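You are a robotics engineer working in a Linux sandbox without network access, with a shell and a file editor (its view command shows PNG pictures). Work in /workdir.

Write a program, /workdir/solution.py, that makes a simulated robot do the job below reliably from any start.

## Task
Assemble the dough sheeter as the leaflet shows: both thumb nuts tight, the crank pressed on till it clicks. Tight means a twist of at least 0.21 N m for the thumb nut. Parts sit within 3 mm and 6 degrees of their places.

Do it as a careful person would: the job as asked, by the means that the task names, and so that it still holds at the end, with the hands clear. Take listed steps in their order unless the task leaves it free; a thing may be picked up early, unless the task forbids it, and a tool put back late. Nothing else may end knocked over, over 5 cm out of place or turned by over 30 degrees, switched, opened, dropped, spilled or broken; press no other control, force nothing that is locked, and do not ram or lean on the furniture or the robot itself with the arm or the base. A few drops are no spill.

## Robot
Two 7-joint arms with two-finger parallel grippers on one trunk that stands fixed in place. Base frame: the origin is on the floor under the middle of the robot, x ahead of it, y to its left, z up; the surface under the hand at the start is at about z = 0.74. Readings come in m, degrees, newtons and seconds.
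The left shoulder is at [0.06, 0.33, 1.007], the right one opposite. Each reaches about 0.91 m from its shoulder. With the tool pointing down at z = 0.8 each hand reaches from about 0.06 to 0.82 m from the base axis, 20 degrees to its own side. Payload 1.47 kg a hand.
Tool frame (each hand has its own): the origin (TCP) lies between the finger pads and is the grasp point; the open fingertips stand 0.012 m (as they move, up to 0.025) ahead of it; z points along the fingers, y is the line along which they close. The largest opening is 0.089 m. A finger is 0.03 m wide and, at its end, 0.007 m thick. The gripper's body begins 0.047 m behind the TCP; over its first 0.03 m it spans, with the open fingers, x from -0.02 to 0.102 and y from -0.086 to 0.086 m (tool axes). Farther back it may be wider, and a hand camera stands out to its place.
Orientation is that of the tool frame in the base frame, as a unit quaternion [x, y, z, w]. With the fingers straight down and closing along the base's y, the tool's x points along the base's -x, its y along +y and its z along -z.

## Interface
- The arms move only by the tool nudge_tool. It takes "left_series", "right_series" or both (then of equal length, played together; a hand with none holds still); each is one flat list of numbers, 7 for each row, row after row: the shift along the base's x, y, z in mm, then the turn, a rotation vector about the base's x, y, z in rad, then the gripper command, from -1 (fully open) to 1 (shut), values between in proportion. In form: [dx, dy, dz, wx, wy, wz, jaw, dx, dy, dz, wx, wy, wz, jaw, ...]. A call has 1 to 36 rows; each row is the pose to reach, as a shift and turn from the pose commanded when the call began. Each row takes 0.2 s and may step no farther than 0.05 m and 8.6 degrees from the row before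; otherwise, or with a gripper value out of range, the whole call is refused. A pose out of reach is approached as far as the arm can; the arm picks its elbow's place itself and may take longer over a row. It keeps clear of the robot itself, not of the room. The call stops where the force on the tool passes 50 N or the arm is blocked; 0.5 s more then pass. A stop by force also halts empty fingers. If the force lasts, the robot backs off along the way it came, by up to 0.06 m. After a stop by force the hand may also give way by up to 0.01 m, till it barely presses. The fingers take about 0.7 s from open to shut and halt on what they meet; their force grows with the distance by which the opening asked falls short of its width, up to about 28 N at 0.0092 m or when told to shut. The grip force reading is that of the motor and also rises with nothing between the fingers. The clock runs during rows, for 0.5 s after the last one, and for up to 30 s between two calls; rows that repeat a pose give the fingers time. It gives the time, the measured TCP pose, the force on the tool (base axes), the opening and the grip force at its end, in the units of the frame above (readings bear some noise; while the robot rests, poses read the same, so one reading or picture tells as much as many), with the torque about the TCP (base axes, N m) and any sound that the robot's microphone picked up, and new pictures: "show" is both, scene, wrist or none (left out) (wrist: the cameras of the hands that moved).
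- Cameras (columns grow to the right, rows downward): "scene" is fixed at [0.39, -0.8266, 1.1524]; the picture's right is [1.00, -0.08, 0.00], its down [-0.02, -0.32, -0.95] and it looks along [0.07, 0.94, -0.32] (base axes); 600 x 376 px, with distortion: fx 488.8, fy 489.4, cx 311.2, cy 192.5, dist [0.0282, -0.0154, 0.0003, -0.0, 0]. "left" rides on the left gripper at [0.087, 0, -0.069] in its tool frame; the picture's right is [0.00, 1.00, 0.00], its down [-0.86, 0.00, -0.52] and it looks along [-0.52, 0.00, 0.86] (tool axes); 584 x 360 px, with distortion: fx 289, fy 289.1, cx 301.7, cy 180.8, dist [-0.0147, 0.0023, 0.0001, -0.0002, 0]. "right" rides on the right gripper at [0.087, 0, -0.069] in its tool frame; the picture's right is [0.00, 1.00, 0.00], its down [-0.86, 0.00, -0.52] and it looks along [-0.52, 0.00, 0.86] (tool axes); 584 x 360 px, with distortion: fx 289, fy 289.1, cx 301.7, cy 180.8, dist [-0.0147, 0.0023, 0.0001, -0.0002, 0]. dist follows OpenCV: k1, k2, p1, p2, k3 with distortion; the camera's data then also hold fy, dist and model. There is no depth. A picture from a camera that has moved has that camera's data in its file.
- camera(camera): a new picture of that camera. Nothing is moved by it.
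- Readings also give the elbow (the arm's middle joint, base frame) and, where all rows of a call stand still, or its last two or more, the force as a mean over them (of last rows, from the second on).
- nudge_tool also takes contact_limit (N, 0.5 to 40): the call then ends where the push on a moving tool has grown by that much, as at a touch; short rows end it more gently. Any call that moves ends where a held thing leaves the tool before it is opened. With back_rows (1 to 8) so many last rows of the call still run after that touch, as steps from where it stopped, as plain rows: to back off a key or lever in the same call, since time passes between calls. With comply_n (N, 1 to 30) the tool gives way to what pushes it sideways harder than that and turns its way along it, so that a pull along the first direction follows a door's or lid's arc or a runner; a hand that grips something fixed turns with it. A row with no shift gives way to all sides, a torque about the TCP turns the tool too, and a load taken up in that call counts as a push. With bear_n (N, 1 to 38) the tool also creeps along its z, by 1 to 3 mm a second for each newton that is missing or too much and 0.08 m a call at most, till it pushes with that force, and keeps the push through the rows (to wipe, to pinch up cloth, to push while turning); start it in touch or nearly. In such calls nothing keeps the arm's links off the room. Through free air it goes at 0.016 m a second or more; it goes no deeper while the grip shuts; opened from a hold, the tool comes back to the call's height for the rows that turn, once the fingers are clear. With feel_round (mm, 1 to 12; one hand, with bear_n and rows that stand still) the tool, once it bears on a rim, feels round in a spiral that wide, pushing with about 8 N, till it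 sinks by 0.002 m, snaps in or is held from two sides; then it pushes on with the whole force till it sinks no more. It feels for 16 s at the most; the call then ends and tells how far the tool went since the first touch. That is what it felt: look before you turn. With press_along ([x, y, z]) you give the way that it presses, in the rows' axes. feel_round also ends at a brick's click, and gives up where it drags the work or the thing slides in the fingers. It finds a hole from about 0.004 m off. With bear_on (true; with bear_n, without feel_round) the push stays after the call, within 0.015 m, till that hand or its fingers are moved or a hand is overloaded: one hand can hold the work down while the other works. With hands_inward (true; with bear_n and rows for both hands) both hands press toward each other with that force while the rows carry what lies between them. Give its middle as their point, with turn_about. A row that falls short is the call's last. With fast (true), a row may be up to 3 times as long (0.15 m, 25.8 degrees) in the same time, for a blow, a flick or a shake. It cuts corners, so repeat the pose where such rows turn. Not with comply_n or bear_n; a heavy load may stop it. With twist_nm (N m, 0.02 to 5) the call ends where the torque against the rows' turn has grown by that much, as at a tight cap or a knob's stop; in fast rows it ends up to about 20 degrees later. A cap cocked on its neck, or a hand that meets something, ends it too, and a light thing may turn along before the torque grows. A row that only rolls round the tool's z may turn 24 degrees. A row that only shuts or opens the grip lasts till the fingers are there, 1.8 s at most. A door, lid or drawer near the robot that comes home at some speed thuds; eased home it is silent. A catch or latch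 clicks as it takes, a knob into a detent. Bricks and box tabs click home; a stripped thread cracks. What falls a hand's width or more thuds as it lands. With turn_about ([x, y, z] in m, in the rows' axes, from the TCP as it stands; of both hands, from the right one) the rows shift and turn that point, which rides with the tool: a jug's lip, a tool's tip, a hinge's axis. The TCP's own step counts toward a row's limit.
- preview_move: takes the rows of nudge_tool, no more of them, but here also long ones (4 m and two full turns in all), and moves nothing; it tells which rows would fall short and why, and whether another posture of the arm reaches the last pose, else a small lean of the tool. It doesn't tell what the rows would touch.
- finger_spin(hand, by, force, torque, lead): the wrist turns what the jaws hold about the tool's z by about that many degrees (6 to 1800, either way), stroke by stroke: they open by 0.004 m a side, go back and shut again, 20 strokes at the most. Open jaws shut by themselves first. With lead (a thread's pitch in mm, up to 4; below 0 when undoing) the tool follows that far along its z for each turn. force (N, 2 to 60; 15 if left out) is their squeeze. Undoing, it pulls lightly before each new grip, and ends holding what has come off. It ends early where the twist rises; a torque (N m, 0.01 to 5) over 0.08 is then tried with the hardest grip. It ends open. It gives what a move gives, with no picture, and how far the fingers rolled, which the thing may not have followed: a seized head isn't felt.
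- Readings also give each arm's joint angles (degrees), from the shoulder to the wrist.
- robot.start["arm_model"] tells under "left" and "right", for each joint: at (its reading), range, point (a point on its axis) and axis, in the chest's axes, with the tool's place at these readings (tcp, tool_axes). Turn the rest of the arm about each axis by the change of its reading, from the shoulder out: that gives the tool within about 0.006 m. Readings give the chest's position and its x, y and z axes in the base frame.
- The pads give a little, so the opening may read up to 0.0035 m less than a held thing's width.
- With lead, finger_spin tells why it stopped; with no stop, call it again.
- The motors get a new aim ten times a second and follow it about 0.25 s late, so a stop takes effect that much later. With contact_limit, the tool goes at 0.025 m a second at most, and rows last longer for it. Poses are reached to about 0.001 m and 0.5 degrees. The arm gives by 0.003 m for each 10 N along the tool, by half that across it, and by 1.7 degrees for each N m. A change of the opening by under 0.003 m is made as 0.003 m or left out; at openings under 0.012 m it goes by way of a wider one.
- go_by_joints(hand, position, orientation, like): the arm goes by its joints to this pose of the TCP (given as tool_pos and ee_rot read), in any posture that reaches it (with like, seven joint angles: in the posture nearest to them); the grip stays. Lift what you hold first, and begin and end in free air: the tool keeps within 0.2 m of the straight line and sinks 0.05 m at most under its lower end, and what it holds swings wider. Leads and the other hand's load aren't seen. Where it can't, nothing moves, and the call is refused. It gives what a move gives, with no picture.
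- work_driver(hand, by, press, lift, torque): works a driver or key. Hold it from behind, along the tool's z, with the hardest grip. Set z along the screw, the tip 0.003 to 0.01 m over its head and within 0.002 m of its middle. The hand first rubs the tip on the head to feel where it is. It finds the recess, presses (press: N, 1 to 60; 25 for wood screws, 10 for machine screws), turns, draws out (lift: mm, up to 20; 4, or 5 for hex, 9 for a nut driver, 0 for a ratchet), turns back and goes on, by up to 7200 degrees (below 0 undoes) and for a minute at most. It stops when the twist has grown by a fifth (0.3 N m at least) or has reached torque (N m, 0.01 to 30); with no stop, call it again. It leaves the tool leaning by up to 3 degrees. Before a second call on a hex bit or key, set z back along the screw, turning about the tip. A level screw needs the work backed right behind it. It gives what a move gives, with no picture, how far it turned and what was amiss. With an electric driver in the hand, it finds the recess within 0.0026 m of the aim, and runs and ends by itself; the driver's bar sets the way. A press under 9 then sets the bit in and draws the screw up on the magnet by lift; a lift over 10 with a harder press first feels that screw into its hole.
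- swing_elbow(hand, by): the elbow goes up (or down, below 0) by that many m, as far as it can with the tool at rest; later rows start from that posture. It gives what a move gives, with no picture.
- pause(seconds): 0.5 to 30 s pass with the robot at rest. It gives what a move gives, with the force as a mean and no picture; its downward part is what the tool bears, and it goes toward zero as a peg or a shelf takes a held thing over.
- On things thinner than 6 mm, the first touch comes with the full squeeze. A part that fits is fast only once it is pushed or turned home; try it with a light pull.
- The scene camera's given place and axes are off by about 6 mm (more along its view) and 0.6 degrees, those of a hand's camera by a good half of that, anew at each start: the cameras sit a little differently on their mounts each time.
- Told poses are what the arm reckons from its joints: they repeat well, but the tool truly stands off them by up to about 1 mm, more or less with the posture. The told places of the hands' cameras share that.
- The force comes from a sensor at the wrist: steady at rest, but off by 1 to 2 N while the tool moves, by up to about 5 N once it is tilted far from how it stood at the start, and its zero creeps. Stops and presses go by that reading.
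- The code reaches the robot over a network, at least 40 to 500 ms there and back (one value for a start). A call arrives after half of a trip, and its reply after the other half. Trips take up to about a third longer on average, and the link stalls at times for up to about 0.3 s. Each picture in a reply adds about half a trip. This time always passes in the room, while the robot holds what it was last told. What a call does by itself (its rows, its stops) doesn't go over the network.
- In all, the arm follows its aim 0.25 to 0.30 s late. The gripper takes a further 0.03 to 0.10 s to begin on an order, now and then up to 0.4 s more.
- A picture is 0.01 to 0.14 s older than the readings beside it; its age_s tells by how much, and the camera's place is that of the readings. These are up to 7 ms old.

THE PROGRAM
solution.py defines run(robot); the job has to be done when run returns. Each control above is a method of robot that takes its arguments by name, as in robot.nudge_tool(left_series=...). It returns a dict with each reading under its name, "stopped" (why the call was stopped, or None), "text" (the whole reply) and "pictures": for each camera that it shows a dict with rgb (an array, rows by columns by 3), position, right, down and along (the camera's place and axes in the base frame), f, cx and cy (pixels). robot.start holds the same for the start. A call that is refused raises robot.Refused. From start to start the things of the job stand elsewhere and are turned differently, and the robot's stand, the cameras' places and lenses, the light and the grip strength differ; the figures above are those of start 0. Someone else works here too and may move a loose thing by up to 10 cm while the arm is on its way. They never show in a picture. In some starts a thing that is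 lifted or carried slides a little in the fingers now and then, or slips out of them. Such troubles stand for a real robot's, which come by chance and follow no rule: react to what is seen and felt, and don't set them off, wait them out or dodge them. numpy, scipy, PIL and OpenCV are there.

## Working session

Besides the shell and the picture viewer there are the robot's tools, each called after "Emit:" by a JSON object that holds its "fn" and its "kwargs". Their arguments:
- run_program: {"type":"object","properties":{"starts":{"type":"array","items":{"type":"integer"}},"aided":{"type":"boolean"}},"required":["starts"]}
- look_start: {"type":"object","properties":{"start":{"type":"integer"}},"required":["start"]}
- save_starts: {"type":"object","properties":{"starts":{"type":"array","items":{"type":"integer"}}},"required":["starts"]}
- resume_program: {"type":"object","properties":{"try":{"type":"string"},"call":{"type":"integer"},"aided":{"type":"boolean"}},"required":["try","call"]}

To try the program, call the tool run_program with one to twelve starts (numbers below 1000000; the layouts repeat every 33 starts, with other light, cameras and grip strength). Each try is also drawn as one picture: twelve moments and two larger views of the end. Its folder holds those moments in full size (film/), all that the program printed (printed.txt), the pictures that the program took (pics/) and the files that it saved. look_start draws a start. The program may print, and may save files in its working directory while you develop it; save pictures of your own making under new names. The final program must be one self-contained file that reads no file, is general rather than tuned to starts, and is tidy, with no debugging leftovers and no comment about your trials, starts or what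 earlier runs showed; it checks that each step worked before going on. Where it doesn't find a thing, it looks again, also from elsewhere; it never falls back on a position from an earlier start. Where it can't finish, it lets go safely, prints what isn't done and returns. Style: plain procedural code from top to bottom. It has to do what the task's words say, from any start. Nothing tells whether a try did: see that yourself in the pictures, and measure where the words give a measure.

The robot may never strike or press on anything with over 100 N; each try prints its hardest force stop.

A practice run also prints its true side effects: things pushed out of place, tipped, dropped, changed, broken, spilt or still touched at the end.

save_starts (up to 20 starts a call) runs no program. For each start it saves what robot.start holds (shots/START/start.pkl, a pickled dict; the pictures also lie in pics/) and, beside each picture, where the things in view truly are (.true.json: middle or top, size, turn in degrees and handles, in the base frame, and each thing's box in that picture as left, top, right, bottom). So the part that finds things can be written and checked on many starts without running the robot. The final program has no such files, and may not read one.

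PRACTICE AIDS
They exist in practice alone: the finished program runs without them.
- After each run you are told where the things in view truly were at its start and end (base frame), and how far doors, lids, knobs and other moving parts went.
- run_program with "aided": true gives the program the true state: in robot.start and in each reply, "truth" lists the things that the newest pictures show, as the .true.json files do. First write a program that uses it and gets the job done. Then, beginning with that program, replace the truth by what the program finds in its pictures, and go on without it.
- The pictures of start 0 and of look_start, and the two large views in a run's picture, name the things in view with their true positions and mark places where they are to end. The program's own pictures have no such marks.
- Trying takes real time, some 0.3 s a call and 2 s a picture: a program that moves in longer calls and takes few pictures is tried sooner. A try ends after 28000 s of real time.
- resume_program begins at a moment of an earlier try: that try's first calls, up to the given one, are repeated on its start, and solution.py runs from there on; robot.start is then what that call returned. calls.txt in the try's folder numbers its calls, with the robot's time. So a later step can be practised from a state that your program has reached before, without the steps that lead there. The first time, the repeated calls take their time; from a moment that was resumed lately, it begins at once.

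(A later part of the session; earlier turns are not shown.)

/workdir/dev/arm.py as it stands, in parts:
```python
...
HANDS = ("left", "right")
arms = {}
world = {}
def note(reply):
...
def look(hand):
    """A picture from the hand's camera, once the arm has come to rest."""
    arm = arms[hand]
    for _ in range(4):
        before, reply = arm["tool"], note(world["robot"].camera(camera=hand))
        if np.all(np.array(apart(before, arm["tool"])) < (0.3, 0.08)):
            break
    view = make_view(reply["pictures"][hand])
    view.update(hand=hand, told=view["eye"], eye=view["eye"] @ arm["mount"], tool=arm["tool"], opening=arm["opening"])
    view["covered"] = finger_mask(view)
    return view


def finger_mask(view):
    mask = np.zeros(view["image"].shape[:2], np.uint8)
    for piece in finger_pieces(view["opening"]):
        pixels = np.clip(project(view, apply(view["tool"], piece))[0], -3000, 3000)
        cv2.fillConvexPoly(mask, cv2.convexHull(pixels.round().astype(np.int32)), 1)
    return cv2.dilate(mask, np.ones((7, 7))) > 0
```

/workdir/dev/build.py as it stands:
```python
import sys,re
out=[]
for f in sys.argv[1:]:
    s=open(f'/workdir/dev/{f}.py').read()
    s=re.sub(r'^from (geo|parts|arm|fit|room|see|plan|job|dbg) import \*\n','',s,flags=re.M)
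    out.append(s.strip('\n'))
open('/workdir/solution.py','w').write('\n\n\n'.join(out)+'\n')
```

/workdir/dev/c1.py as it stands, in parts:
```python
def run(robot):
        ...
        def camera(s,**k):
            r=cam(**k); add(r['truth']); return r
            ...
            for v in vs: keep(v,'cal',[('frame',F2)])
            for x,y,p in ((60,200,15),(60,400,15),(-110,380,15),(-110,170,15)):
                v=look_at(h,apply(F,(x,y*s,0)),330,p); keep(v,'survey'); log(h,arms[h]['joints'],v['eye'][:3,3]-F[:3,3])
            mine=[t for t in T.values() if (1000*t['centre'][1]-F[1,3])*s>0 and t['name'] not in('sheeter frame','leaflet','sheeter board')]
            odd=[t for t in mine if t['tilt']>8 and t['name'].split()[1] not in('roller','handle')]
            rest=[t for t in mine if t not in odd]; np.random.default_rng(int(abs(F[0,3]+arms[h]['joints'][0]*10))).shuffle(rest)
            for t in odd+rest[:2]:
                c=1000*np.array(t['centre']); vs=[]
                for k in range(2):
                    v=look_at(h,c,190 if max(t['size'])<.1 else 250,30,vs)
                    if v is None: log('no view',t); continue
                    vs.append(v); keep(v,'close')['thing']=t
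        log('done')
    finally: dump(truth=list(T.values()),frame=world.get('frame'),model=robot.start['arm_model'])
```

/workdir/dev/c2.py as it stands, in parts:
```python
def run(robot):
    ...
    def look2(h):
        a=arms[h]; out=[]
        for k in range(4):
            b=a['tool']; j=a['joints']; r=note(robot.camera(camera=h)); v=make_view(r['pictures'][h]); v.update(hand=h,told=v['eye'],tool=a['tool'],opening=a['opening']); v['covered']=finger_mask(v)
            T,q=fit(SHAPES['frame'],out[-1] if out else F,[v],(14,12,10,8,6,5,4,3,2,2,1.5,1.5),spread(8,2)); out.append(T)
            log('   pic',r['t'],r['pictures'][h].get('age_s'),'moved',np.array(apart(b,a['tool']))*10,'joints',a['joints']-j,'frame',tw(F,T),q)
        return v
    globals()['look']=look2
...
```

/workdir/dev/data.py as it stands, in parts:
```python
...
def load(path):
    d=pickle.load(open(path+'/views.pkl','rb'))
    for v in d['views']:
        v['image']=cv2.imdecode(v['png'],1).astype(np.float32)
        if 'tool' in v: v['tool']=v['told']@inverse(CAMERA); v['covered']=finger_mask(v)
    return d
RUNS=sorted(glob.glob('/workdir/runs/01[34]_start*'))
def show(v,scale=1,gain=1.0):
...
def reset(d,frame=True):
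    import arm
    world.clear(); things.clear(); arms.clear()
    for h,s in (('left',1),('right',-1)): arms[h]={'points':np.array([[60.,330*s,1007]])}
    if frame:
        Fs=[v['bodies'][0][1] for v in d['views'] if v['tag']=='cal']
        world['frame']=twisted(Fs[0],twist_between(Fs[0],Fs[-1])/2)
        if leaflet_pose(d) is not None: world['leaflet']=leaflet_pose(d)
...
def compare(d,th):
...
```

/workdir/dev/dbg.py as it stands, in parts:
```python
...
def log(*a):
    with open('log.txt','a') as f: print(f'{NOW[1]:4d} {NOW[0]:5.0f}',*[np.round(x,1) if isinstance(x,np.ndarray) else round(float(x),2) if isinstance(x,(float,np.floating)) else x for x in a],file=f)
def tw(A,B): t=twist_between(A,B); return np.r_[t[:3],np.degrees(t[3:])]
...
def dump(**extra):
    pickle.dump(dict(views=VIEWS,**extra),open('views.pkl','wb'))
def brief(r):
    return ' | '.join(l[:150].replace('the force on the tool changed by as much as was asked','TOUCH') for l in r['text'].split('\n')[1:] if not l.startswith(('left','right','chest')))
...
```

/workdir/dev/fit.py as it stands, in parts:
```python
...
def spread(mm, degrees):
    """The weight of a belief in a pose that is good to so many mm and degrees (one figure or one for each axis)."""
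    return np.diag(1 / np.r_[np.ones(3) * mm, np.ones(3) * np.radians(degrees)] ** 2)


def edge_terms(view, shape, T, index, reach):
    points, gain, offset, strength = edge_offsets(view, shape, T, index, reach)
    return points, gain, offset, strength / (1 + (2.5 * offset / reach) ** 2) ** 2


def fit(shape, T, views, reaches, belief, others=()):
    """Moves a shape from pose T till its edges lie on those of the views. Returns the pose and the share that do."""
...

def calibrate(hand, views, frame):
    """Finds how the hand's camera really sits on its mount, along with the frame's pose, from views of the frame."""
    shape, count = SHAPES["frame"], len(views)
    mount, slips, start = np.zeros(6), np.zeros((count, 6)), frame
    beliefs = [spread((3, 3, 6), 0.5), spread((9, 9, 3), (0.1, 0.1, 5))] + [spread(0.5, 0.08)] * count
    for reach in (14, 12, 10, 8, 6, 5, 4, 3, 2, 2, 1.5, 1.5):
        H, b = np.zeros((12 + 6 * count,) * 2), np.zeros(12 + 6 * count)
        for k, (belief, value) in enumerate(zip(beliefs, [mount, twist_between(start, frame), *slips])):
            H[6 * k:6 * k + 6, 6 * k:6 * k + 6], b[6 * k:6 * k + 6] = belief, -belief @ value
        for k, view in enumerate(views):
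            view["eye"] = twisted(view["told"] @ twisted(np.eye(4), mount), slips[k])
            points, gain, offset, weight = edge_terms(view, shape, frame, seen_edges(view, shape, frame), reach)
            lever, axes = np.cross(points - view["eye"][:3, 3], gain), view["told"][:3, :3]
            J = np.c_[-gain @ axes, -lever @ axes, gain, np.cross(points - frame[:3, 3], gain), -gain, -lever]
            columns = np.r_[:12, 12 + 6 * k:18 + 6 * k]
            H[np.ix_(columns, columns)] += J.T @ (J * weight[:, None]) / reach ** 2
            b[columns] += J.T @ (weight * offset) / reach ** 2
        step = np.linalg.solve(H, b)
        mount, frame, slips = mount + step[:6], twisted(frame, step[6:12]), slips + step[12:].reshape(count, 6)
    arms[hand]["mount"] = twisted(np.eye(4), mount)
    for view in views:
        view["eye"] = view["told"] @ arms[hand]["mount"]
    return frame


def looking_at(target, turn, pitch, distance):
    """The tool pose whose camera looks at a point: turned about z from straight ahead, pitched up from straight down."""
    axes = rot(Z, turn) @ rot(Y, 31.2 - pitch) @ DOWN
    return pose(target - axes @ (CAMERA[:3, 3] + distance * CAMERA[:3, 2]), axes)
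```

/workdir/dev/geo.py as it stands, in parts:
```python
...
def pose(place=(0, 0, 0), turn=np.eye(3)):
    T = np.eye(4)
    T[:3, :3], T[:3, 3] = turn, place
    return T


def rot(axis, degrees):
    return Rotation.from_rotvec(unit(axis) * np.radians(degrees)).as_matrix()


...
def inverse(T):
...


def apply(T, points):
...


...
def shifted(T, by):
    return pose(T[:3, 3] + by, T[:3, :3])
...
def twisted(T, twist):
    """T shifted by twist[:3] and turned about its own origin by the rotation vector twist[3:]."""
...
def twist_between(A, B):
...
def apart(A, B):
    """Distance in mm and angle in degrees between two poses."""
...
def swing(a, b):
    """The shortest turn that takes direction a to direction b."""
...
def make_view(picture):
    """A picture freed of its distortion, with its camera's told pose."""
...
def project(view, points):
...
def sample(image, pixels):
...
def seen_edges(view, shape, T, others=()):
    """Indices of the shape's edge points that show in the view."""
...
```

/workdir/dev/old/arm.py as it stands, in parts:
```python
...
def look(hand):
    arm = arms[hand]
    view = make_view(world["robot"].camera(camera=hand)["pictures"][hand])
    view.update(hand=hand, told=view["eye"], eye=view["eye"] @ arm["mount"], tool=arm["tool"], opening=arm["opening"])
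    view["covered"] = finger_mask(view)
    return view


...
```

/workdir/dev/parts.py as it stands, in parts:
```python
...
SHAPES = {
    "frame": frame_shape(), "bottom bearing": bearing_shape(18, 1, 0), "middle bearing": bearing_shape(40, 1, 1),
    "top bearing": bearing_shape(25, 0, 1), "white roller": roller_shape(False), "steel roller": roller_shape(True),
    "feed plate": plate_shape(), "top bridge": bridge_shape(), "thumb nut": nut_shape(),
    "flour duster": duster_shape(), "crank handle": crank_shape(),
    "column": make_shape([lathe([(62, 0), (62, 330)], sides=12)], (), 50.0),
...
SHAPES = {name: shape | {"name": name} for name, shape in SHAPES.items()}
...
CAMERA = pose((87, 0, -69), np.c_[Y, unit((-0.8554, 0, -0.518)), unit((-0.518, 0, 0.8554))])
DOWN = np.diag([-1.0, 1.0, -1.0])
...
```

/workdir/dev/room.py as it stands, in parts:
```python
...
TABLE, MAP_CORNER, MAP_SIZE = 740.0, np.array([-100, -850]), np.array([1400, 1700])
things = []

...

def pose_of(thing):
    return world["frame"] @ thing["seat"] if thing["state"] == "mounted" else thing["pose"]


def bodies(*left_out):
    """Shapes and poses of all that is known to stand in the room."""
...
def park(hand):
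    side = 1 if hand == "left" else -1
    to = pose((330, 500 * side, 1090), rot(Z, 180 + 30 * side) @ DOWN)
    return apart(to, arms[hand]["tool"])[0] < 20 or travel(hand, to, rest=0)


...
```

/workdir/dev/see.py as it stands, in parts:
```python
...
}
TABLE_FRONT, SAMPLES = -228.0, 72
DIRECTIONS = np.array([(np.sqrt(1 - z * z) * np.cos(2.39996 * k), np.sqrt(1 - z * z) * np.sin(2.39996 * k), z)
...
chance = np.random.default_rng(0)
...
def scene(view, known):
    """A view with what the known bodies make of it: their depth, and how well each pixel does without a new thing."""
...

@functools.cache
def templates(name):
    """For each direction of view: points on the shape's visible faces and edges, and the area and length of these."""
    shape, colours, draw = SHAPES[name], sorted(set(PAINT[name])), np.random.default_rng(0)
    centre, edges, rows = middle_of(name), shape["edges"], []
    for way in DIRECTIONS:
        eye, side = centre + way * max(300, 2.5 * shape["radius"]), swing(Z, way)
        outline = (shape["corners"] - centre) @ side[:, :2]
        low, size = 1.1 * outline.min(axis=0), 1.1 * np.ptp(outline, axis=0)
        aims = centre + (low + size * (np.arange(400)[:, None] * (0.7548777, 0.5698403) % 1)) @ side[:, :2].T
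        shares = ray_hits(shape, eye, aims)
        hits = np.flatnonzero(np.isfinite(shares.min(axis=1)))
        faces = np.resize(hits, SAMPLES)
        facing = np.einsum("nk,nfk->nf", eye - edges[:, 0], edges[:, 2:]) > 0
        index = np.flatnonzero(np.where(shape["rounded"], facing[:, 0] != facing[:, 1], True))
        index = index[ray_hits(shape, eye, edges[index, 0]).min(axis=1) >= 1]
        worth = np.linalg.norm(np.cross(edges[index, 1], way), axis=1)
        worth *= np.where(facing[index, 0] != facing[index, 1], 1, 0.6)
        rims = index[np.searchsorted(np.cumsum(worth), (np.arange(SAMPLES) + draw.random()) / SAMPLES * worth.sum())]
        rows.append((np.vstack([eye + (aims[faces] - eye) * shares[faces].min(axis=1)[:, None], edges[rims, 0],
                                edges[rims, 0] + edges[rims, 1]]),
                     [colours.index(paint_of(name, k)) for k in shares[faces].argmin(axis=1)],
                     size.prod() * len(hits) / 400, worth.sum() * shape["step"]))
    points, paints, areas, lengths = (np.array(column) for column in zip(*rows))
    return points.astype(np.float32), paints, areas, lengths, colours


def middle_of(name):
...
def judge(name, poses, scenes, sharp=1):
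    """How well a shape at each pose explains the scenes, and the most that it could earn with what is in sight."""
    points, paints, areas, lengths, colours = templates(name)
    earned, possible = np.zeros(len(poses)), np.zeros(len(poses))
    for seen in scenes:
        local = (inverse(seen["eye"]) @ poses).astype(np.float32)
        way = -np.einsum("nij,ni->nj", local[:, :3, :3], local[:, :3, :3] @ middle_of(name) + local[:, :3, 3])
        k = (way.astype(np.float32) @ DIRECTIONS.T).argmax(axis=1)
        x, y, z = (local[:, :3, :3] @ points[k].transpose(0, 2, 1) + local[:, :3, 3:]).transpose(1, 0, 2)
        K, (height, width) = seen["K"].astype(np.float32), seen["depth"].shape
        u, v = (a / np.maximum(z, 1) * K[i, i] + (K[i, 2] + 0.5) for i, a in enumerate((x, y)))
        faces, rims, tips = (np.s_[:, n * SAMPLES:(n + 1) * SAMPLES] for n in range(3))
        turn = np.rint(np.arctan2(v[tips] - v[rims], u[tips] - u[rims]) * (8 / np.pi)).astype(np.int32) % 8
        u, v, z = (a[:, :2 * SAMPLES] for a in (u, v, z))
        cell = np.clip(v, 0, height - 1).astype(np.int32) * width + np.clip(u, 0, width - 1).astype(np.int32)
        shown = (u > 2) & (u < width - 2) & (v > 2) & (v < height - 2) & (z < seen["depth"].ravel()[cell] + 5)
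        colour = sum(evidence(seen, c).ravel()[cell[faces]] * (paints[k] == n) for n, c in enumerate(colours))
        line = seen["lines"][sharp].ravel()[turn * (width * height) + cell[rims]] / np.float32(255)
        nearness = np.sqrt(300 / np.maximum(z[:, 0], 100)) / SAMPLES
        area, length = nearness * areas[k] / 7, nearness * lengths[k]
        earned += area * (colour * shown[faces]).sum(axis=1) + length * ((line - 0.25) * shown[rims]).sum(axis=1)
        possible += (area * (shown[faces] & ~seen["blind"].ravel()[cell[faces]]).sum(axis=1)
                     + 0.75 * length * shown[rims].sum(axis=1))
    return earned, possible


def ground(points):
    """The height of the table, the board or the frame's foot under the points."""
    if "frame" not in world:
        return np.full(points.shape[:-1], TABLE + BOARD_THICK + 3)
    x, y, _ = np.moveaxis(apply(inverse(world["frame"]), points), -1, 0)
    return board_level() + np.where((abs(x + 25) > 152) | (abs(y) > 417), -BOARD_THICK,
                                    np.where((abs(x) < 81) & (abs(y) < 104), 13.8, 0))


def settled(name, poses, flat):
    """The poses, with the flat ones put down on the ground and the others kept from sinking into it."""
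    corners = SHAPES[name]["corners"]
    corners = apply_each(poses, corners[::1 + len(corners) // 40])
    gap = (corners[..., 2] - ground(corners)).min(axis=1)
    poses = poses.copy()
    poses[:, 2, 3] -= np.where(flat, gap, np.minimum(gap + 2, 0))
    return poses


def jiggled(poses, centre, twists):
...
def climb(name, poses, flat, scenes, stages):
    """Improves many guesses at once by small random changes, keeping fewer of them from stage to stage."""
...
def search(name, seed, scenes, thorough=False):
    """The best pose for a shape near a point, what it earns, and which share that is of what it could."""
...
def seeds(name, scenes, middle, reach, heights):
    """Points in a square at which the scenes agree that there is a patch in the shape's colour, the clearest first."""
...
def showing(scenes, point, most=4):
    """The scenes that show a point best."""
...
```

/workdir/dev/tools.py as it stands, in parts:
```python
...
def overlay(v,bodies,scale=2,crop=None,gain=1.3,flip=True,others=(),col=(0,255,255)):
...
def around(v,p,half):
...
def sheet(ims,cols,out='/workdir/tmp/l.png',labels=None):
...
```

View /workdir/tmp/l.png

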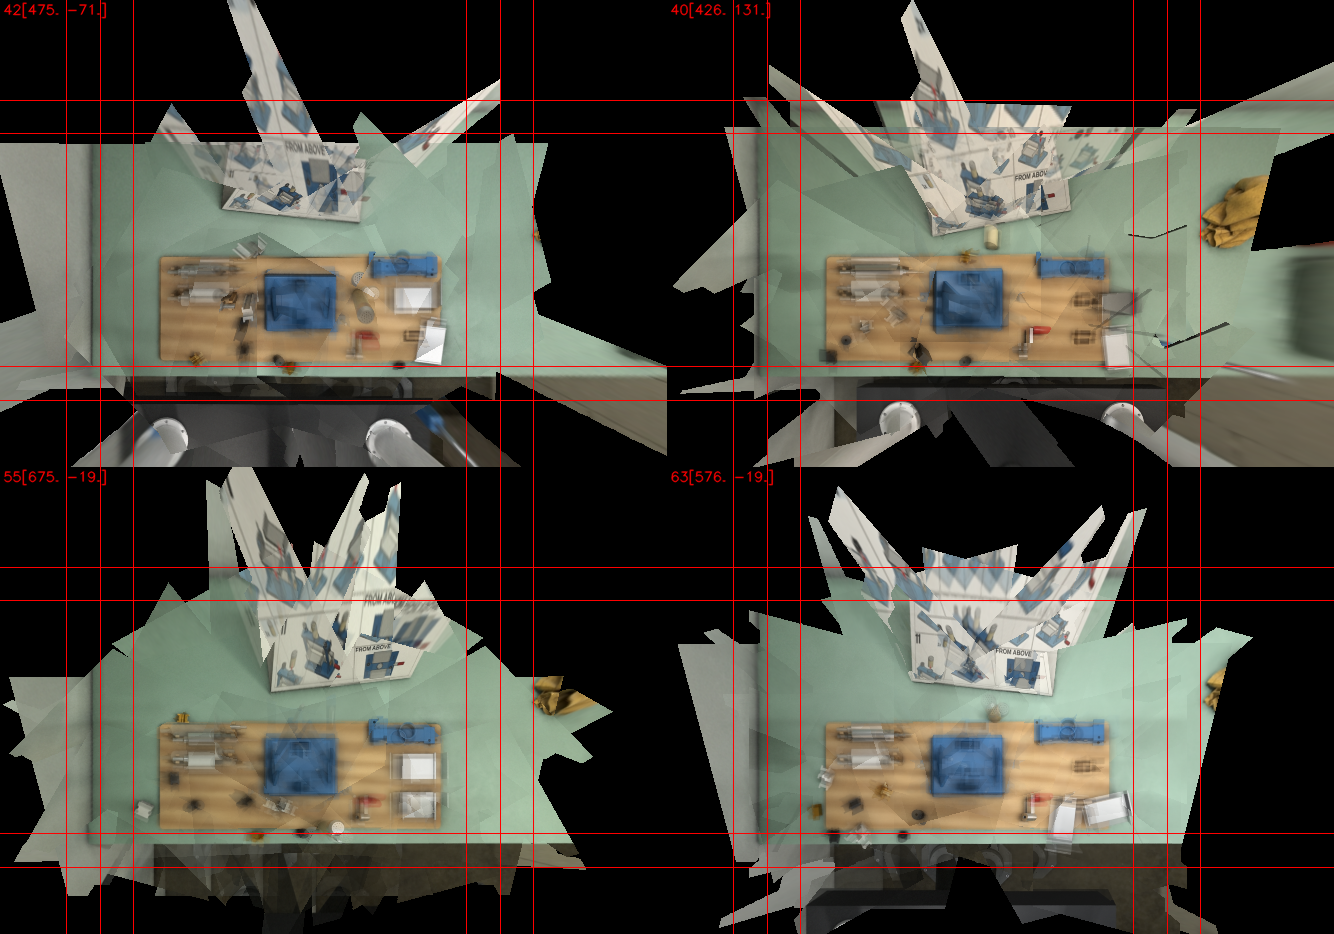

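```bash
cd /workdir/dev
python3 - <<'E'
s=open('arm.py').read()
s=s.replace('''    for _ in range(4):
        before, reply = arm["tool"], note(world["robot"].camera(camera=hand))
        if np.all(np.array(apart(before, arm["tool"])) < (0.3, 0.08)):
            break
    view = make_view(reply["pictures"][hand])
''','''    view = make_view(world["robot"].camera(camera=hand)["pictures"][hand])
''')
open('arm.py','w').write(s)
s=open('room.py').read()
s=s.replace('to = pose((330, 500 * side, 1090), rot(Z, 180 + 30 * side) @ DOWN)','to = pose((330, min(480 * side, wall() - 190), 1090), rot(Z, 180) @ DOWN)')
s=s.replace('''def pose_of(''','''def wall():
    """The y of the wall at the table's left end."""
    return world["frame"][1, 3] + WALL_Y if "frame" in world else 550


def pose_of(''').replace("things = []","WALL_Y = 620.0\nthings = []")
open('room.py','w').write(s)
s=open('c2.py').read()
a=s.index("            b=a['tool']"); b=s.index("        return v")
s=s[:a]+'''            r=robot.camera(camera=h); v=make_view(r['pictures'][h]); v.update(hand=h,told=v['eye'],tool=a['tool'],opening=a['opening']); v['covered']=finger_mask(v)
            T,q=fit(SHAPES['frame'],out[-1] if out else F,[v],(14,12,10,8,6,5,4,3,2,2,1.5,1.5),spread(8,2)); out.append(T)
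            log('   pic',r['pictures'][h].get('age_s'),'cam',tw(CAMERA,inverse(a['tool'])@v['told']),'frame',tw(F,T),q)
        log(list(r))
'''+s[b:]
s=s.replace('range(4)','range(3)')
s+='''        for k in range(2):
            j=arms[h]['joints']; t=arms[h]['tool']; r=note(robot.swing_elbow(hand=h,by=0.1)); log('swing',j,arms[h]['joints'],tw(t,arms[h]['tool']),brief(r))
'''
s=s.replace("        log(list(r))\n","")
open('c2.py','w').write(s)
E
python3 build.py geo parts arm fit room dbg c2
```

```text
(no output)
```

Emit:
{"fn": "run_program", "kwargs": {"starts": [43], "aided": true}}

```text
start 43: the program ran to its end; ended at 72 s after 46 calls; force stops 0; side effects: none; picture: runs/016_start43/film.png
truly, at the start (base frame, m): bottom bearing middle [0.297, 0.374, 0.761], turned 30.0 degrees; bottom bearing middle [0.363, 0.268, 0.761], turned -23.0 degrees; middle bearing middle [0.296, 0.315, 0.772], turned -32.0 degrees; middle bearing middle [0.302, 0.446, 0.772], turned -67.0 degrees; top bearing middle [0.437, 0.184, 0.765], turned -45.0 degrees; top bearing middle [0.445, 0.471, 0.751], turned 92.0 degrees; white roller middle [0.494, 0.31, 0.779], turned 0.0 degrees; steel roller middle [0.564, 0.299, 0.779], turned 0.0 degrees; feed plate middle [0.475, -0.31, 0.772], turned -90.0 degrees; feed plate middle [0.342, -0.351, 0.771], turned -4.0 degrees; top bridge middle [0.568, -0.27, 0.77], turned -90.0 degrees; flour duster middle [0.499, -0.167, 0.78], turned 33.0 degrees; thumb nut middle [0.31, 0.063, 0.76], turned -166.0 degrees; thumb nut middle [0.251, 0.119, 0.748], turned 113.0 degrees; crank handle middle [0.353, -0.155, 0.763], turned 0.0 degrees; sheeter frame middle [0.475, 0.03, 0.825], turned -90.0 degrees
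truly, at the end (base frame, m): bottom bearing middle [0.297, 0.374, 0.761], turned 30.0 degrees; bottom bearing middle [0.363, 0.268, 0.761], turned -23.0 degrees; middle bearing middle [0.296, 0.315, 0.772], turned -32.0 degrees; top bearing middle [0.437, 0.184, 0.765], turned -45.0 degrees; top bearing middle [0.445, 0.471, 0.751], turned 92.0 degrees; white roller middle [0.494, 0.31, 0.779], turned 0.0 degrees; steel roller middle [0.564, 0.299, 0.779], turned 0.0 degrees; feed plate middle [0.475, -0.31, 0.772], turned -90.0 degrees; feed plate middle [0.342, -0.351, 0.771], turned -4.0 degrees; top bridge middle [0.568, -0.27, 0.77], turned -90.0 degrees; flour duster middle [0.499, -0.167, 0.78], turned 33.0 degrees; thumb nut middle [0.31, 0.063, 0.76], turned -166.0 degrees; thumb nut middle [0.251, 0.119, 0.748], turned 113.0 degrees; crank handle middle [0.353, -0.155, 0.763], turned 0.0 degrees; sheeter frame middle [0.475, 0.03, 0.825], turned -90.0 degrees; sheeter board middle [0.45, 0.03, 0.76], turned -90.0 degrees
```

```bash
cd /workdir; cat runs/016*/log.txt
```

```text
   0     0 [array([ 411.,  342., 1074.]), array([ 463.,    4., 1025.])]
   3     8 right True [ -0.8 -55.9  18.1 153.4   6.   35.7  12.3]
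   6    17 left True [ 27.8 -52.7  -4.3 151.7 -31.6  41.2  40.4]
  12    25    pic 0.03 cam [-1.5 -0.3 -0.7  0.   0.1 -0. ] frame [-0.4 -1.2 -1.   0.4 -0.2 -0. ] 0.45
  13    25    pic 0.02 cam [-1.6 -0.3 -0.8  0.   0.1 -0. ] frame [-0.5 -1.2 -1.1  0.4 -0.2 -0. ] 0.46
  14    25    pic 0.02 cam [-1.5 -0.3 -0.7  0.   0.1 -0. ] frame [-0.4 -1.2 -1.1  0.4 -0.2 -0. ] 0.45
  14    25 right [  0.5   0.9  42.  124.3  -9.3  34.8  19.2] [ 0.2 -0.2  0.  -0.1  0.  -0.1]
  17    32    pic 0.04 cam [ 0.6  0.9 -0.2 -0.1 -0.1  0. ] frame [-3.1  2.6 -0.8 -0.1  0.2 -0. ] 0.35
  18    32    pic 0.02 cam [ 0.6  0.9 -0.2 -0.1 -0.1  0. ] frame [-3.1  2.6 -0.8 -0.1  0.2 -0. ] 0.35
  19    32    pic 0.04 cam [ 0.7  0.8 -0.2 -0.1 -0.1  0. ] frame [-3.   2.5 -0.8 -0.1  0.2 -0. ] 0.36
  19    32 right [ -1.1   0.9  35.6 121.5   6.5  51.  135.7] [-0.5  0.4  0.4 -0.1 -0.2 -0. ]
  22    38    pic 0.02 cam [-0.8  1.2 -0.1  0.   0.   0. ] frame [-3.  -1.3  0.1 -0.2 -0.4 -0.1] 0.41
  23    38    pic 0.04 cam [-0.9  1.2 -0.2  0.   0.1  0. ] frame [-3.  -1.3  0.  -0.2 -0.4 -0.1] 0.42
  24    38    pic 0.05 cam [-0.9  1.2 -0.2  0.   0.1  0. ] frame [-3.  -1.2  0.1 -0.2 -0.4 -0.1] 0.41
  24    38 right [-1.8 44.7 41.1 70.6 -6.7 84.4 64.2] [ 0.2 -0.  -0.  -0.1 -0.1  0. ]
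  24    38 right mount [-2.7 -1.9 -1.6 -0.3  0.1 -0.2] frame [-1.   0.4  0.4  0.1  0.   0.2]
  24    38     res [-0.1  0.4  0.   0.1  0.   0. ]
  24    38     res [-0.1  0.5 -0.2  0.1  0.1  0. ]
  24    38     res [ 0.2 -0.3  0.2 -0.1 -0.2 -0.1]
  25    41 swing [-1.8 44.7 41.1 70.6 -6.7 84.4 64.2] [12.5 39.5 17.2 70.3  8.9 84.8 55.3] [ 0.   0.  -0.2 -0.1  0.1  0.2] 
  26    42 swing [12.5 39.5 17.2 70.3  8.9 84.8 55.3] [12.5 39.5 17.3 70.3  8.8 84.7 55.4] [-0.1  0.  -0.1  0.   0.   0. ] 
  28    47 straighten left [ 29.  -45.9 -34.  126.2 -23.9  94.    1.8] [ 330.2  459.8 1089.9]
  30    50    -> [-24.9 -34.1  -0.3 125.8  -0.4  88.1   0.5]
  32    55    pic 0.05 cam [-0.3  1.2  0.6  0.1 -0.   0. ] frame [ 1.1 -7.2  3.7 -2.6 -0.3  0.6] 0.27
  33    55    pic 0.03 cam [-0.4  1.1  0.6  0.1 -0.   0. ] frame [ 1.2 -7.9  4.3 -0.3  0.1  0.2] 0.55
  34    55    pic 0.05 cam [-0.3  1.2  0.6  0.1 -0.   0. ] frame [ 1.1 -8.   4.2 -0.3  0.1  0.2] 0.54
  34    55 left [  0.3  -8.2  35.7 132.5   4.9  33.4   2.9] [-0.9  0.2  0.4 -0.1  0.3 -0.1]
  37    62    pic 0.05 cam [ 0.2 -1.   0.3 -0.1  0.1 -0. ] frame [-4.3  4.7 -0.3  1.4  1.5  1. ] 0.25
  38    62    pic 0.05 cam [ 0.2 -1.   0.3 -0.1  0.1 -0. ] frame [-6.6  5.1  0.8  0.3  0.2  0.4] 0.53
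  39    62    pic 0.04 cam [ 0.2 -1.   0.3 -0.1  0.1 -0. ] frame [-6.6  5.1  0.8  0.3  0.2  0.4] 0.53
  39    62 left [  16.5   -6.2   26.4  128.5   -4.3   50.8 -134.4] [-0.2  0.2  0.4  0.1 -0.   0.1]
  42    68    pic 0.04 cam [ 0.9  0.1 -0.3 -0.1 -0.   0. ] frame [-7.4 -4.9 -0.  -0.1  0.4  0.4] 0.46
  43    68    pic 0.02 cam [ 0.8  0.1 -0.4 -0.1 -0.   0. ] frame [-7.4 -4.8 -0.   0.1  0.3  0.4] 0.5
  44    68    pic 0.02 cam [ 0.8  0.1 -0.4 -0.1 -0.   0. ] frame [-7.4 -4.8 -0.   0.1  0.3  0.4] 0.5
  44    68 left [ 35.7  33.4  25.1  80.7 -30.4  87.2 -39.5] [-0.7  0.2  0.2  0.   0.1 -0.1]
  44    68 left mount [-3.1  2.9  4.7 -0.1 -0.5  0. ] frame [-0.6 -0.4 -0.6 -0.   0.   0.1]
  44    68     res [ 0.8 -0.6  0.8  0.2 -0.1  0. ]
  44    68     res [-0.2  0.1 -0.  -0.   0.   0. ]
  44    68     res [-0.1 -0.   0.7  0.1  0.  -0.1]
  45    71 swing [ 35.7  33.4  25.1  80.7 -30.4  87.2 -39.5] [ 48.3  31.4   7.4  81.2 -21.9  84.2 -44.4] [ 0.4 -0.1 -0.3  0.   0.   0. ] 
  46    72 swing [ 48.3  31.4   7.4  81.2 -21.9  84.2 -44.4] [ 48.2  31.4   7.5  81.3 -22.   84.1 -44.4] [0. 0. 0. 0. 0. 0.] 
```

```bash
cd /workdir/dev; python3 - <<'E'
from data import *
import glob
for f in sorted(glob.glob('../shots/*/start.pkl'))[:5]:
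    s=pickle.load(open(f,'rb'))
    for h in HANDS:
        T=pose(1000*np.array(s[h+'_tool_pos']),Rotation.from_quat(s[h+'_ee_rot']).as_matrix()); v=make_view(s['pictures'][h])
        t=twist_between(CAMERA,inverse(T)@v['eye']); print(f[9:12],h,t[:3].round(1),np.degrees(t[3:]).round(2))
for r in RUNS[4:6]:
  d=pickle.load(open(r+'/views.pkl','rb'))
  for v in d['views'][2:26:2]: print(v['hand'],v['tool'][:3,3].round(),v['tool'][:3,0].round(1),((v['told']@inverse(CAMERA))[:3,3]-v['tool'][:3,3]).round(1))
E
```

```text
0/s left [0.7 0.6 0.8] [ 0.07  0.01 -0.01]
0/s right [-0.2  1.4  0. ] [ 0.02 -0.01  0.01]
1/s left [-0.8  0.4  0.2] [0.02 0.13 0.04]
1/s right [-1.3  0.1 -0.3] [-0.05  0.11  0.02]
10/ left [ 0.9 -0.3  0.3] [-0.02 -0.01 -0.04]
10/ right [0.9 0.7 0.1] [-0.09 -0.02 -0.02]
11/ left [1.2 0.1 0.7] [ 0.07  0.07 -0.  ]
11/ right [ 0.4  1.2 -0.1] [0.05 0.13 0.03]
12/ left [-0.5  1.2  0.5] [-0.05  0.03 -0.01]
12/ right [-1.5  0.7 -0.3] [-0.04  0.08  0.05]
right [417. 122. 962.] [0.7 0.7 0.4] [ 1.  -0.7 -0.2]
right [355. 130. 946.] [-1.  -0.  -0.2] [ 1.3 -0.6  0. ]
right [ 484. -248.  981.] [0.  1.  0.3] [ 1.3 -0.7 -0.4]
right [295. -34. 980.] [-0.9  0.3  0.3] [ 1.6 -0.5 -0.2]
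right [ 447. -334.  910.] [ 0.7 -0.7  0. ] [ 0.9 -0.1 -0.1]
right [602.  64. 852.] [-0.3  1.   0. ] [ 1.2 -0.8 -0.2]
right [ 546. -198.  916.] [ 0.7 -0.7  0. ] [ 1.2 -0.5 -0. ]
right [ 304. -232.  888.] [ 0.3  0.9 -0.2] [ 0.9 -0.7 -0.2]
left [452. 232. 923.] [ 0.2  0.9 -0.4] [ 0.9  0.4 -0.6]
left [495. 312. 980.] [ 0.5 -0.8  0.3] [ 0.8  0.7 -0.7]
left [315. 489. 980.] [ 0.  -1.   0.3] [ 1.2  0.9 -0.7]
left [264. 298. 842.] [-0.7 -0.4  0.5] [ 1.3  0.6 -0.7]
right [464. -72. 962.] [0.9 0.2 0.4] [-0.7 -0.9 -0.1]
right [ 439. -131.  946.] [-0.5 -0.9 -0.2] [-0.2 -1.   0.3]
right [ 517. -480.  980.] [-0.8 -0.5  0.3] [-0.1 -0.8 -0.3]
right [ 354. -258.  980.] [-0.5 -0.8  0.3] [-0.1 -0.8  0.1]
right [ 314. -385.  841.] [ 0.8 -0.5 -0.2] [-0.4 -0.9  0. ]
right [ 400. -411.  901.] [ 0.7  0.7 -0.2] [-0.6 -1.2 -0.1]
right [ 503. -248.  874.] [ 0.3 -1.   0. ] [-0.4 -0.8 -0.1]
left [475.   0. 946.] [ 0.   1.  -0.1] [ 0.1 -1.3 -0.4]
left [553. 140. 980.] [0.8 0.5 0.3] [-0.1 -1.  -0.4]
left [354. 328. 980.] [-0.5  0.8  0.3] [ 0.5 -0.9 -0.7]
left [285. -35. 850.] [0.5 0.9 0. ] [ 0.4 -1.  -0.6]
left [638.  59. 850.] [ 1.  -0.3  0. ] [ 0.3 -0.6 -0.6]
```

```bash
cd /workdir/dev; python3 - <<'E'
s=open('fit.py').read()
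a=s.index('def calibrate'); b=s.index('def looking_at')
s=s[:a]+'''def calibrate(hand, views, sightings):
    """Finds how the hand's camera really sits on its mount, and the frame's pose, from where each view shows it."""
    shape, count, start = SHAPES["frame"], len(views), sightings[0]
    mount, frame = np.zeros(6), pose(start[:3, 3], swing(start[:3, 2], Z) @ start[:3, :3])
    slips = np.array([twist_between(view["told"], frame @ inverse(T) @ view["eye"]) for view, T in zip(views, sightings)])
    beliefs = [spread((3, 3, 6), 0.5), spread(20, (0.1, 0.1, 5))] + [spread(0.4, 0.08)] * count
    start = frame
    for reach in (4, 4, 3, 3, 2, 2, 1.5, 1.5):
        H, b = np.zeros((12 + 6 * count,) * 2), np.zeros(12 + 6 * count)
        for k, (belief, value) in enumerate(zip(beliefs, [mount, twist_between(start, frame), *slips])):
            H[6 * k:6 * k + 6, 6 * k:6 * k + 6], b[6 * k:6 * k + 6] = belief, -belief @ value
        for k, view in enumerate(views):
            view["eye"] = twisted(view["told"] @ twisted(np.eye(4), mount), slips[k])
            points, gain, offset, weight = edge_terms(view, shape, frame, seen_edges(view, shape, frame), reach)
            lever, axes = np.cross(points - view["eye"][:3, 3], gain), view["told"][:3, :3]
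            J = np.c_[-gain @ axes, -lever @ axes, gain, np.cross(points - frame[:3, 3], gain), -gain, -lever]
            columns = np.r_[:12, 12 + 6 * k:18 + 6 * k]
            H[np.ix_(columns, columns)] += J.T @ (J * weight[:, None]) / reach ** 2
            b[columns] += J.T @ (weight * offset) / reach ** 2
        step = np.linalg.solve(H, b)
        mount, frame, slips = mount + step[:6], twisted(frame, step[6:12]), slips + step[12:].reshape(count, 6)
    arms[hand]["mount"] = twisted(np.eye(4), mount)
    for view in views:
        view["eye"] = view["told"] @ arms[hand]["mount"]
    return frame, abs(slips * (1, 1, 1, 250, 250, 250)).max()


'''+s[b:]
open('fit.py','w').write(s)
s=open('arm.py').read()
s=s.replace('''    """A picture from the hand's camera, once the arm has come to rest."""
''','')
s=s.replace('''    view.update(hand=hand, told=view["eye"], eye=view["eye"] @ arm["mount"], tool=arm["tool"], opening=arm["opening"])
''','''    told = arm["tool"] @ CAMERA
    view.update(hand=hand, told=told, eye=told @ arm["mount"], tool=arm["tool"], opening=arm["opening"])
''')
open('arm.py','w').write(s)
s=open('data.py').read()
s=s.replace("v['tool']=v['told']@inverse(CAMERA); ","")
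open('data.py','w').write(s)
s=open('see.py').read()
s=s.replace('''def settled(name, poses, flat):
    """The poses, with the flat ones put down on the ground and the others kept from sinking into it."""
''','''def settled(name, poses, flat):
    """The poses, with the flat ones put down on the ground and the others kept from sinking into it."""
    if name == "frame" and not flat.any():
        return poses
''')
s+='''

def sight_frame(view, rough):
    """The frame's pose as one view shows it."""
    poses = jiggled(np.tile(rough, (600, 1, 1)), middle_of("frame"), chance.normal(size=(600, 6)) * (7, 7, 6, 0, 0, 0.02))
    poses, _, merit = climb("frame", poses, np.zeros(600, bool), [scene(view, [])], [(20, 2, 0), (6, 1, 0), (3, 0.5, 1)])
    return fit(SHAPES["frame"], poses[merit.argmax()], [view], (5, 4, 3, 3, 2, 2, 1.5, 1.5), spread(5, 2))[0]
'''
open('see.py','w').write(s)
E
cat > t5.py <<'E'
from data import *
from see import *
from multiprocessing import Pool
def one(r):
    d=load(r); out=[]; mounts={}
    for h in HANDS:
      for mode in (0,1):
        reset(d,False); F=d['frame']
        vs=[dict(v) for v in d['views'] if v['tag']=='cal' and v['hand']==h]
        for v in vs: v['eye']=v['told']=v['tool']@CAMERA if mode else v['told']
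        F2,slip=calibrate(h,vs,[sight_frame(v,shifted(F,(5,-5,0))) for v in vs])
        t=twist_between(F,F2); m=twist_between(np.eye(4),arms[h]['mount'])
        out.append(np.r_[int(r[-2:]),mode,t[:3],np.degrees(t[5]),slip,m[:3],np.degrees(m[3:])])
      mounts[h]=(arms[h]['mount'],F2)
    pickle.dump(mounts,open(f'../tmp/mounts{r[-2:]}.pkl','wb'))
    return out
if __name__=='__main__':
    with Pool(2) as p: R=np.vstack(p.map(one,RUNS))
    np.set_printoptions(suppress=True,linewidth=150,precision=2)
    for mode in (0,1): x=R[R[:,1]==mode]; print(mode,'mean',x[:,2:].mean(0),'\n   std',x[:,2:].std(0),'max slip',x[:,6].max())
    print(R[(R[:,0]==40)|(R[:,0]==43)])
E
export OMP_NUM_THREADS=1 OPENBLAS_NUM_THREADS=1; python3 t5.py
```

```text
0 mean [ 0.36  0.45  0.24  0.05  0.21  0.32 -0.13  0.37 -0.2   0.09 -0.04] 
   std [0.79 1.12 0.8  0.13 0.08 2.25 1.66 3.68 0.17 0.21 0.17] max slip 0.36395640488675013
1 mean [ 0.06  0.28  0.62  0.02  0.22  0.34  0.27  0.4  -0.14  0.08 -0.03] 
   std [0.36 0.6  0.72 0.13 0.08 2.17 1.67 3.54 0.18 0.21 0.16] max slip 0.3951398355551896
[[40.    0.    1.8   0.32 -0.59  0.04  0.12 -1.37  2.12  3.15 -0.24  0.17 -0.19]
 [40.    1.    0.76 -0.37  0.48  0.03  0.12 -1.12  2.71  2.96 -0.2   0.09 -0.16]
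 [40.    0.    1.31 -0.55  1.29  0.08  0.17  6.09  0.18  2.08 -0.21  0.2  -0.09]
 [40.    1.    0.07 -0.2   1.68 -0.01  0.26  6.11  0.69  1.81 -0.12  0.2   0.02]
 [43.    0.   -0.54 -0.4   0.17  0.11  0.18 -4.    2.86  5.21 -0.31 -0.31  0.09]
 [43.    1.    0.01  0.07  0.8   0.    0.21 -3.38  3.11  5.18 -0.32 -0.39  0.11]
 [43.    0.   -1.09  0.41  0.56  0.17  0.21 -2.61 -1.88 -1.67 -0.33  0.11 -0.2 ]
 [43.    1.    0.25  0.88  0.46  0.07  0.17 -2.57 -1.52 -1.66 -0.28  0.07 -0.15]]
```

```bash
cd /workdir/dev; python3 - <<'E'
s=open('data.py').read()
s=s.replace('''    return d
RUNS''','''    import os
    f=f'/workdir/tmp/mounts{path[-2:]}.pkl'
    if os.path.exists(f) and path in RUNS:
        M=pickle.load(open(f,'rb'))
        for v in d['views']:
            v['told']=v['tool']@CAMERA; v['eye']=v['told']@M[v['hand']][0]; v['covered']=finger_mask(v)
            if v['tag']=='cal': v['bodies']=[('frame',M[v['hand']][1])]
    return d
RUNS''')
open('data.py','w').write(s)
E
cat > t6.py <<'E'
from data import *
from see import *
from multiprocessing import Pool
import time
def one(r):
    d=load(r); reset(d,False); t0=time.time()
    vs=[v|{'eye':v['told']} for v in d['views'][:2]]; sc=[scene(v,[]) for v in vs]
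    fs=[search('frame',s,sc) for s in seeds('frame',sc,(550,0),(350,450),(30,))[:3]]
    f=max(fs,key=lambda f:f['merit']); t=twist_between(d['frame'],f['pose'])
    o=f"{r[-2:]} frame {t[:3].round()} {np.degrees(t[5]).round()%180} {[round(f['share'],2) for f in fs]} {time.time()-t0:.0f}s"
    reset(d); L=world.pop('leaflet',None); t0=time.time()
    vs=[v for v in d['views'] if v['tag']!='close']; sc=[scene(v,bodies()) for v in vs]
    fs=[search('leaflet',s,showing(sc,s)) for s in seeds('leaflet',sc,apply(world['frame'],(330,0,0)),(150,350),(40,100))[:3]]
    f=max(fs,key=lambda f:f['merit']); t=twist_between(L,f['pose']) if L is not None else twist_between(world['frame'],f['pose'])
    return o+f" leaflet {L is not None} {t[:3].round()} {np.degrees(t[5]).round(1)} {[round(f['share'],2) for f in fs]} {time.time()-t0:.0f}s"
if __name__=='__main__':
    with Pool(2) as p:
        for o in p.imap(one,RUNS): print(o.replace('np.float64',''))
E
export OMP_NUM_THREADS=1 OPENBLAS_NUM_THREADS=1; python3 t6.py; python3 t2.py | grep -v "found 15";  python3 t4.py
```

```text
36 frame [-3.  0.  2.] 0.0 [(0.69)] 1s leaflet False [244.  68. -12.] -16.9 [(0.66)] 5s
55 frame [ 0. -5. -2.] 179.0 [(0.61)] 1s leaflet True [1. 0. 1.] 1.4 [(0.62), (0.63)] 5s
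33 frame [ 1. -2.  1.] 0.0 [(0.68)] 1s leaflet False [245. -26. -11.] 16.7 [(0.68)] 4s
39 frame [ 1. -2.  2.] 0.0 [(0.69)] 1s leaflet True [ 2. -4.  1.] 2.0 [(0.64)] 4s
40 frame [ 2. -1. -0.] 179.0 [(0.68)] 1s leaflet True [11.  1.  0.] 0.4 [(0.67)] 4s
42 frame [ 3. -3. -1.] 0.0 [(0.63)] 1s leaflet True [ 1. -0. -1.] 0.2 [(0.68), (0.55)] 4s
43 frame [ 2. -3.  0.] 0.0 [(0.63)] 1s leaflet True [2. 1. 1.] -0.4 [(0.67), (0.69)] 5s
46 frame [1. 5. 2.] 0.0 [(0.69)] 1s leaflet True [12. -2.  1.] -0.5 [(0.64)] 4s
49 frame [-6.  2. -0.] 1.0 [(0.63)] 1s leaflet True [ 2. -1.  2.] 0.6 [(0.62), (0.69)] 5s
54 frame [ 5.  2. -1.] 1.0 [(0.62)] 1s leaflet True [ 4. 10.  1.] -0.3 [(0.66), (0.68), (0.4)] 5s
57 frame [3. 4. 1.] 0.0 [(0.66)] 1s leaflet True [1. 1. 1.] 0.1 [(0.69), (0.68)] 5s
61 frame [0. 2. 1.] 179.0 [(0.64)] 1s leaflet True [ 2. -1.  3.] 0.0 [(0.7)] 4s
63 frame [ 2. -2. -2.] 0.0 [(0.69)] 1s leaflet False [235. -32. -12.] -7.4 [(0.65)] 4s
64 frame [ 2.  4. -0.] 1.0 [(0.62)] 1s leaflet True [ 1. 10.  2.] -0.1 [(0.64)] 4s
42 20s found 14 min share 0.39
    top bridge at [  95. -299.    4.] err 4.0 0 tilt 0 share 0.70 merit 4926
    top bearing at [-205.  376.    3.] err 4.0 1 tilt 90 share 0.49 merit 490
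    steel roller at [ 89. 280.  27.] err 22.1 180 tilt 90 share 0.51 merit 2081
103 mean time 0.23214491941396473
bottom bearing 15 pos [0.9 3.2] tilt [0.1 2.5] share [0.51 0.62 0.66]
crank handle 5 pos [0.9 1.9] tilt [0.  0.6] share [0.42 0.48 0.5 ]
feed plate 12 pos [0.7 1.6] tilt [0.1 0.7] share [0.55 0.65 0.7 ]
flour duster 10 pos [1.  1.8] tilt [0. 1.] share [0.42 0.52 0.66]
middle bearing 17 pos [0.8 2.1] tilt [0.  0.3] share [0.07 0.57 0.66]
steel roller 4 pos [1.1 5.6] tilt [0.2 2.2] share [0.5  0.53 0.57]
thumb nut 18 pos [1.  2.1] tilt [0.5 3.7] share [0.51 0.62 0.68]
top bearing 12 pos [1.  2.2] tilt [0.  3.8] share [0.46 0.57 0.63]
top bridge 7 pos [0.9 1.3] tilt [0.3 1. ] share [0.69 0.71 0.75]
white roller 3 pos [1.8 2.6] tilt [0.3 0.5] share [0.64 0.66 0.69]
('64', 'bottom bearing', 48) [3.2 2.9] [-2. -1.] [0.52 0.51] [False, False]
('64', 'steel roller', 90) [5.1 5.6] [1. 2.] [0.52 0.55] [False, False]
```

```bash
cd /workdir/dev; python3 - <<'E'
s=open('see.py').read()
s=s.replace("TABLE_FRONT, SAMPLES = -228.0, 72","TABLE_FRONT, SAMPLES = -228.0, (64, 200)")
a=s.index('@functools.cache\ndef templates'); b=s.index('def ground')
t=s[a:b].replace('def templates(name):','def templates(name, count):').replace('templates(name)','templates(name, count)').replace('SAMPLES','count').replace('np.arange(400)','np.arange(4 * count)').replace('/ 400','/ (4 * count)')
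t=t.replace("    points, paints, areas, lengths, colours = templates","    count = SAMPLES[sharp]\n    points, paints, areas, lengths, colours = templates")
s=s[:a]+t+s[b:]
open('see.py','w').write(s)
E
python3 - <<'E'
from data import *
from see import *
d=load(RUNS[4]); reset(d); L=world['leaflet']; ims=[]
for i in (0,5,12):
    v=d['views'][i]; a,b=np.meshgrid(np.arange(120,-20,-.5),np.arange(230,-230,-.5),indexing='ij')
    P=apply(L,np.dstack([0*a,b,a])@rot(Y,27).T+(0,0,1.4)); im=sample(v['image'],np.clip(project(v,P)[0],-9,999))[...,::-1].astype(np.uint8).copy()
    im[240,::4]=(0,0,255); im[::4,40]=(0,0,255); im[::4,880]=(0,0,255); ims.append(im)
d=load(RUNS[5]); reset(d); things.extend(pickle.load(open('../tmp/found42.pkl','rb')))
sc=[scene(v,bodies()) for v in d['views'] if v['tag'] in('survey','cal')]
S=seeds('thumb nut',sc,apply(world['frame'],(-10,0,0)),(230,520),(12,25,45)); print((S[:8]-world['frame'][:3,3]).round())
c=world['frame'][:3,3]+(-190,-297,1)
for k in range(3): r=search('thumb nut',c,showing(sc,c)); print(compare(d,r)[1:],r['share'])
ims.append(np.hstack([overlay(v,[(SHAPES['thumb nut'],r['pose'])],scale=4,crop=around(v,c,25),gain=1.2) for v in showing(sc,c)]))
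sheet(ims,1)
E
```

```text
[[-192. -300.    0.]]
(np.float64(3.8177014763309356), np.float64(7.9568193028566725)) 0.4033623371845041
(np.float64(3.4805980753023933), np.float64(7.064726975001079)) 0.38534774000548283
(np.float64(5.211842610422553), np.float64(-35.47213721995528)) 0.3518488631304893Traceback (most recent call last):
  File "<stdin>", line 13, in <module>
    return _nx.concatenate(arrs, 1, dtype=dtype, casting=casting)
           ~~~~~~~~~~~~~~~^^^^^^^^^^^^^^^^^^^^^^^^^^^^^^^^^^^^^^^
ValueError: all the input array dimensions except for the concatenation axis must match exactly, but along dimension 0, the array at index 0 has size 200 and the array at index 3 has size 199
```

View /workdir/tmp/l.png

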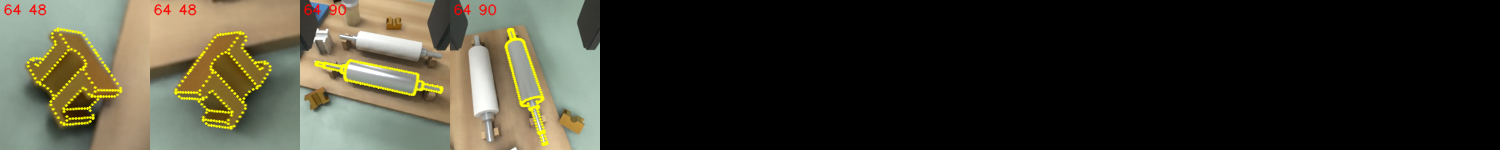

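```bash
cd /workdir/dev; python3 - <<'E'
from data import *
d=load(RUNS[4]); reset(d); L=world['leaflet']; ims=[]
for i in (0,5,12):
    v=d['views'][i]; a,b=np.meshgrid(np.arange(60,-20,-.5),np.arange(230,-230,-.5),indexing='ij')
    P=apply(L,np.dstack([0*a,b,a])@rot(Y,27).T+(0,0,1.4)); im=sample(v['image'],np.clip(project(v,P)[0],-9,999))[...,::-1].astype(np.uint8).copy()
    im[120,::4]=(0,0,255); im[::4,40]=(0,0,255); im[::4,880]=(0,0,255); ims.append(im)
sheet(ims,1)
E
```

```text
(no output)
```

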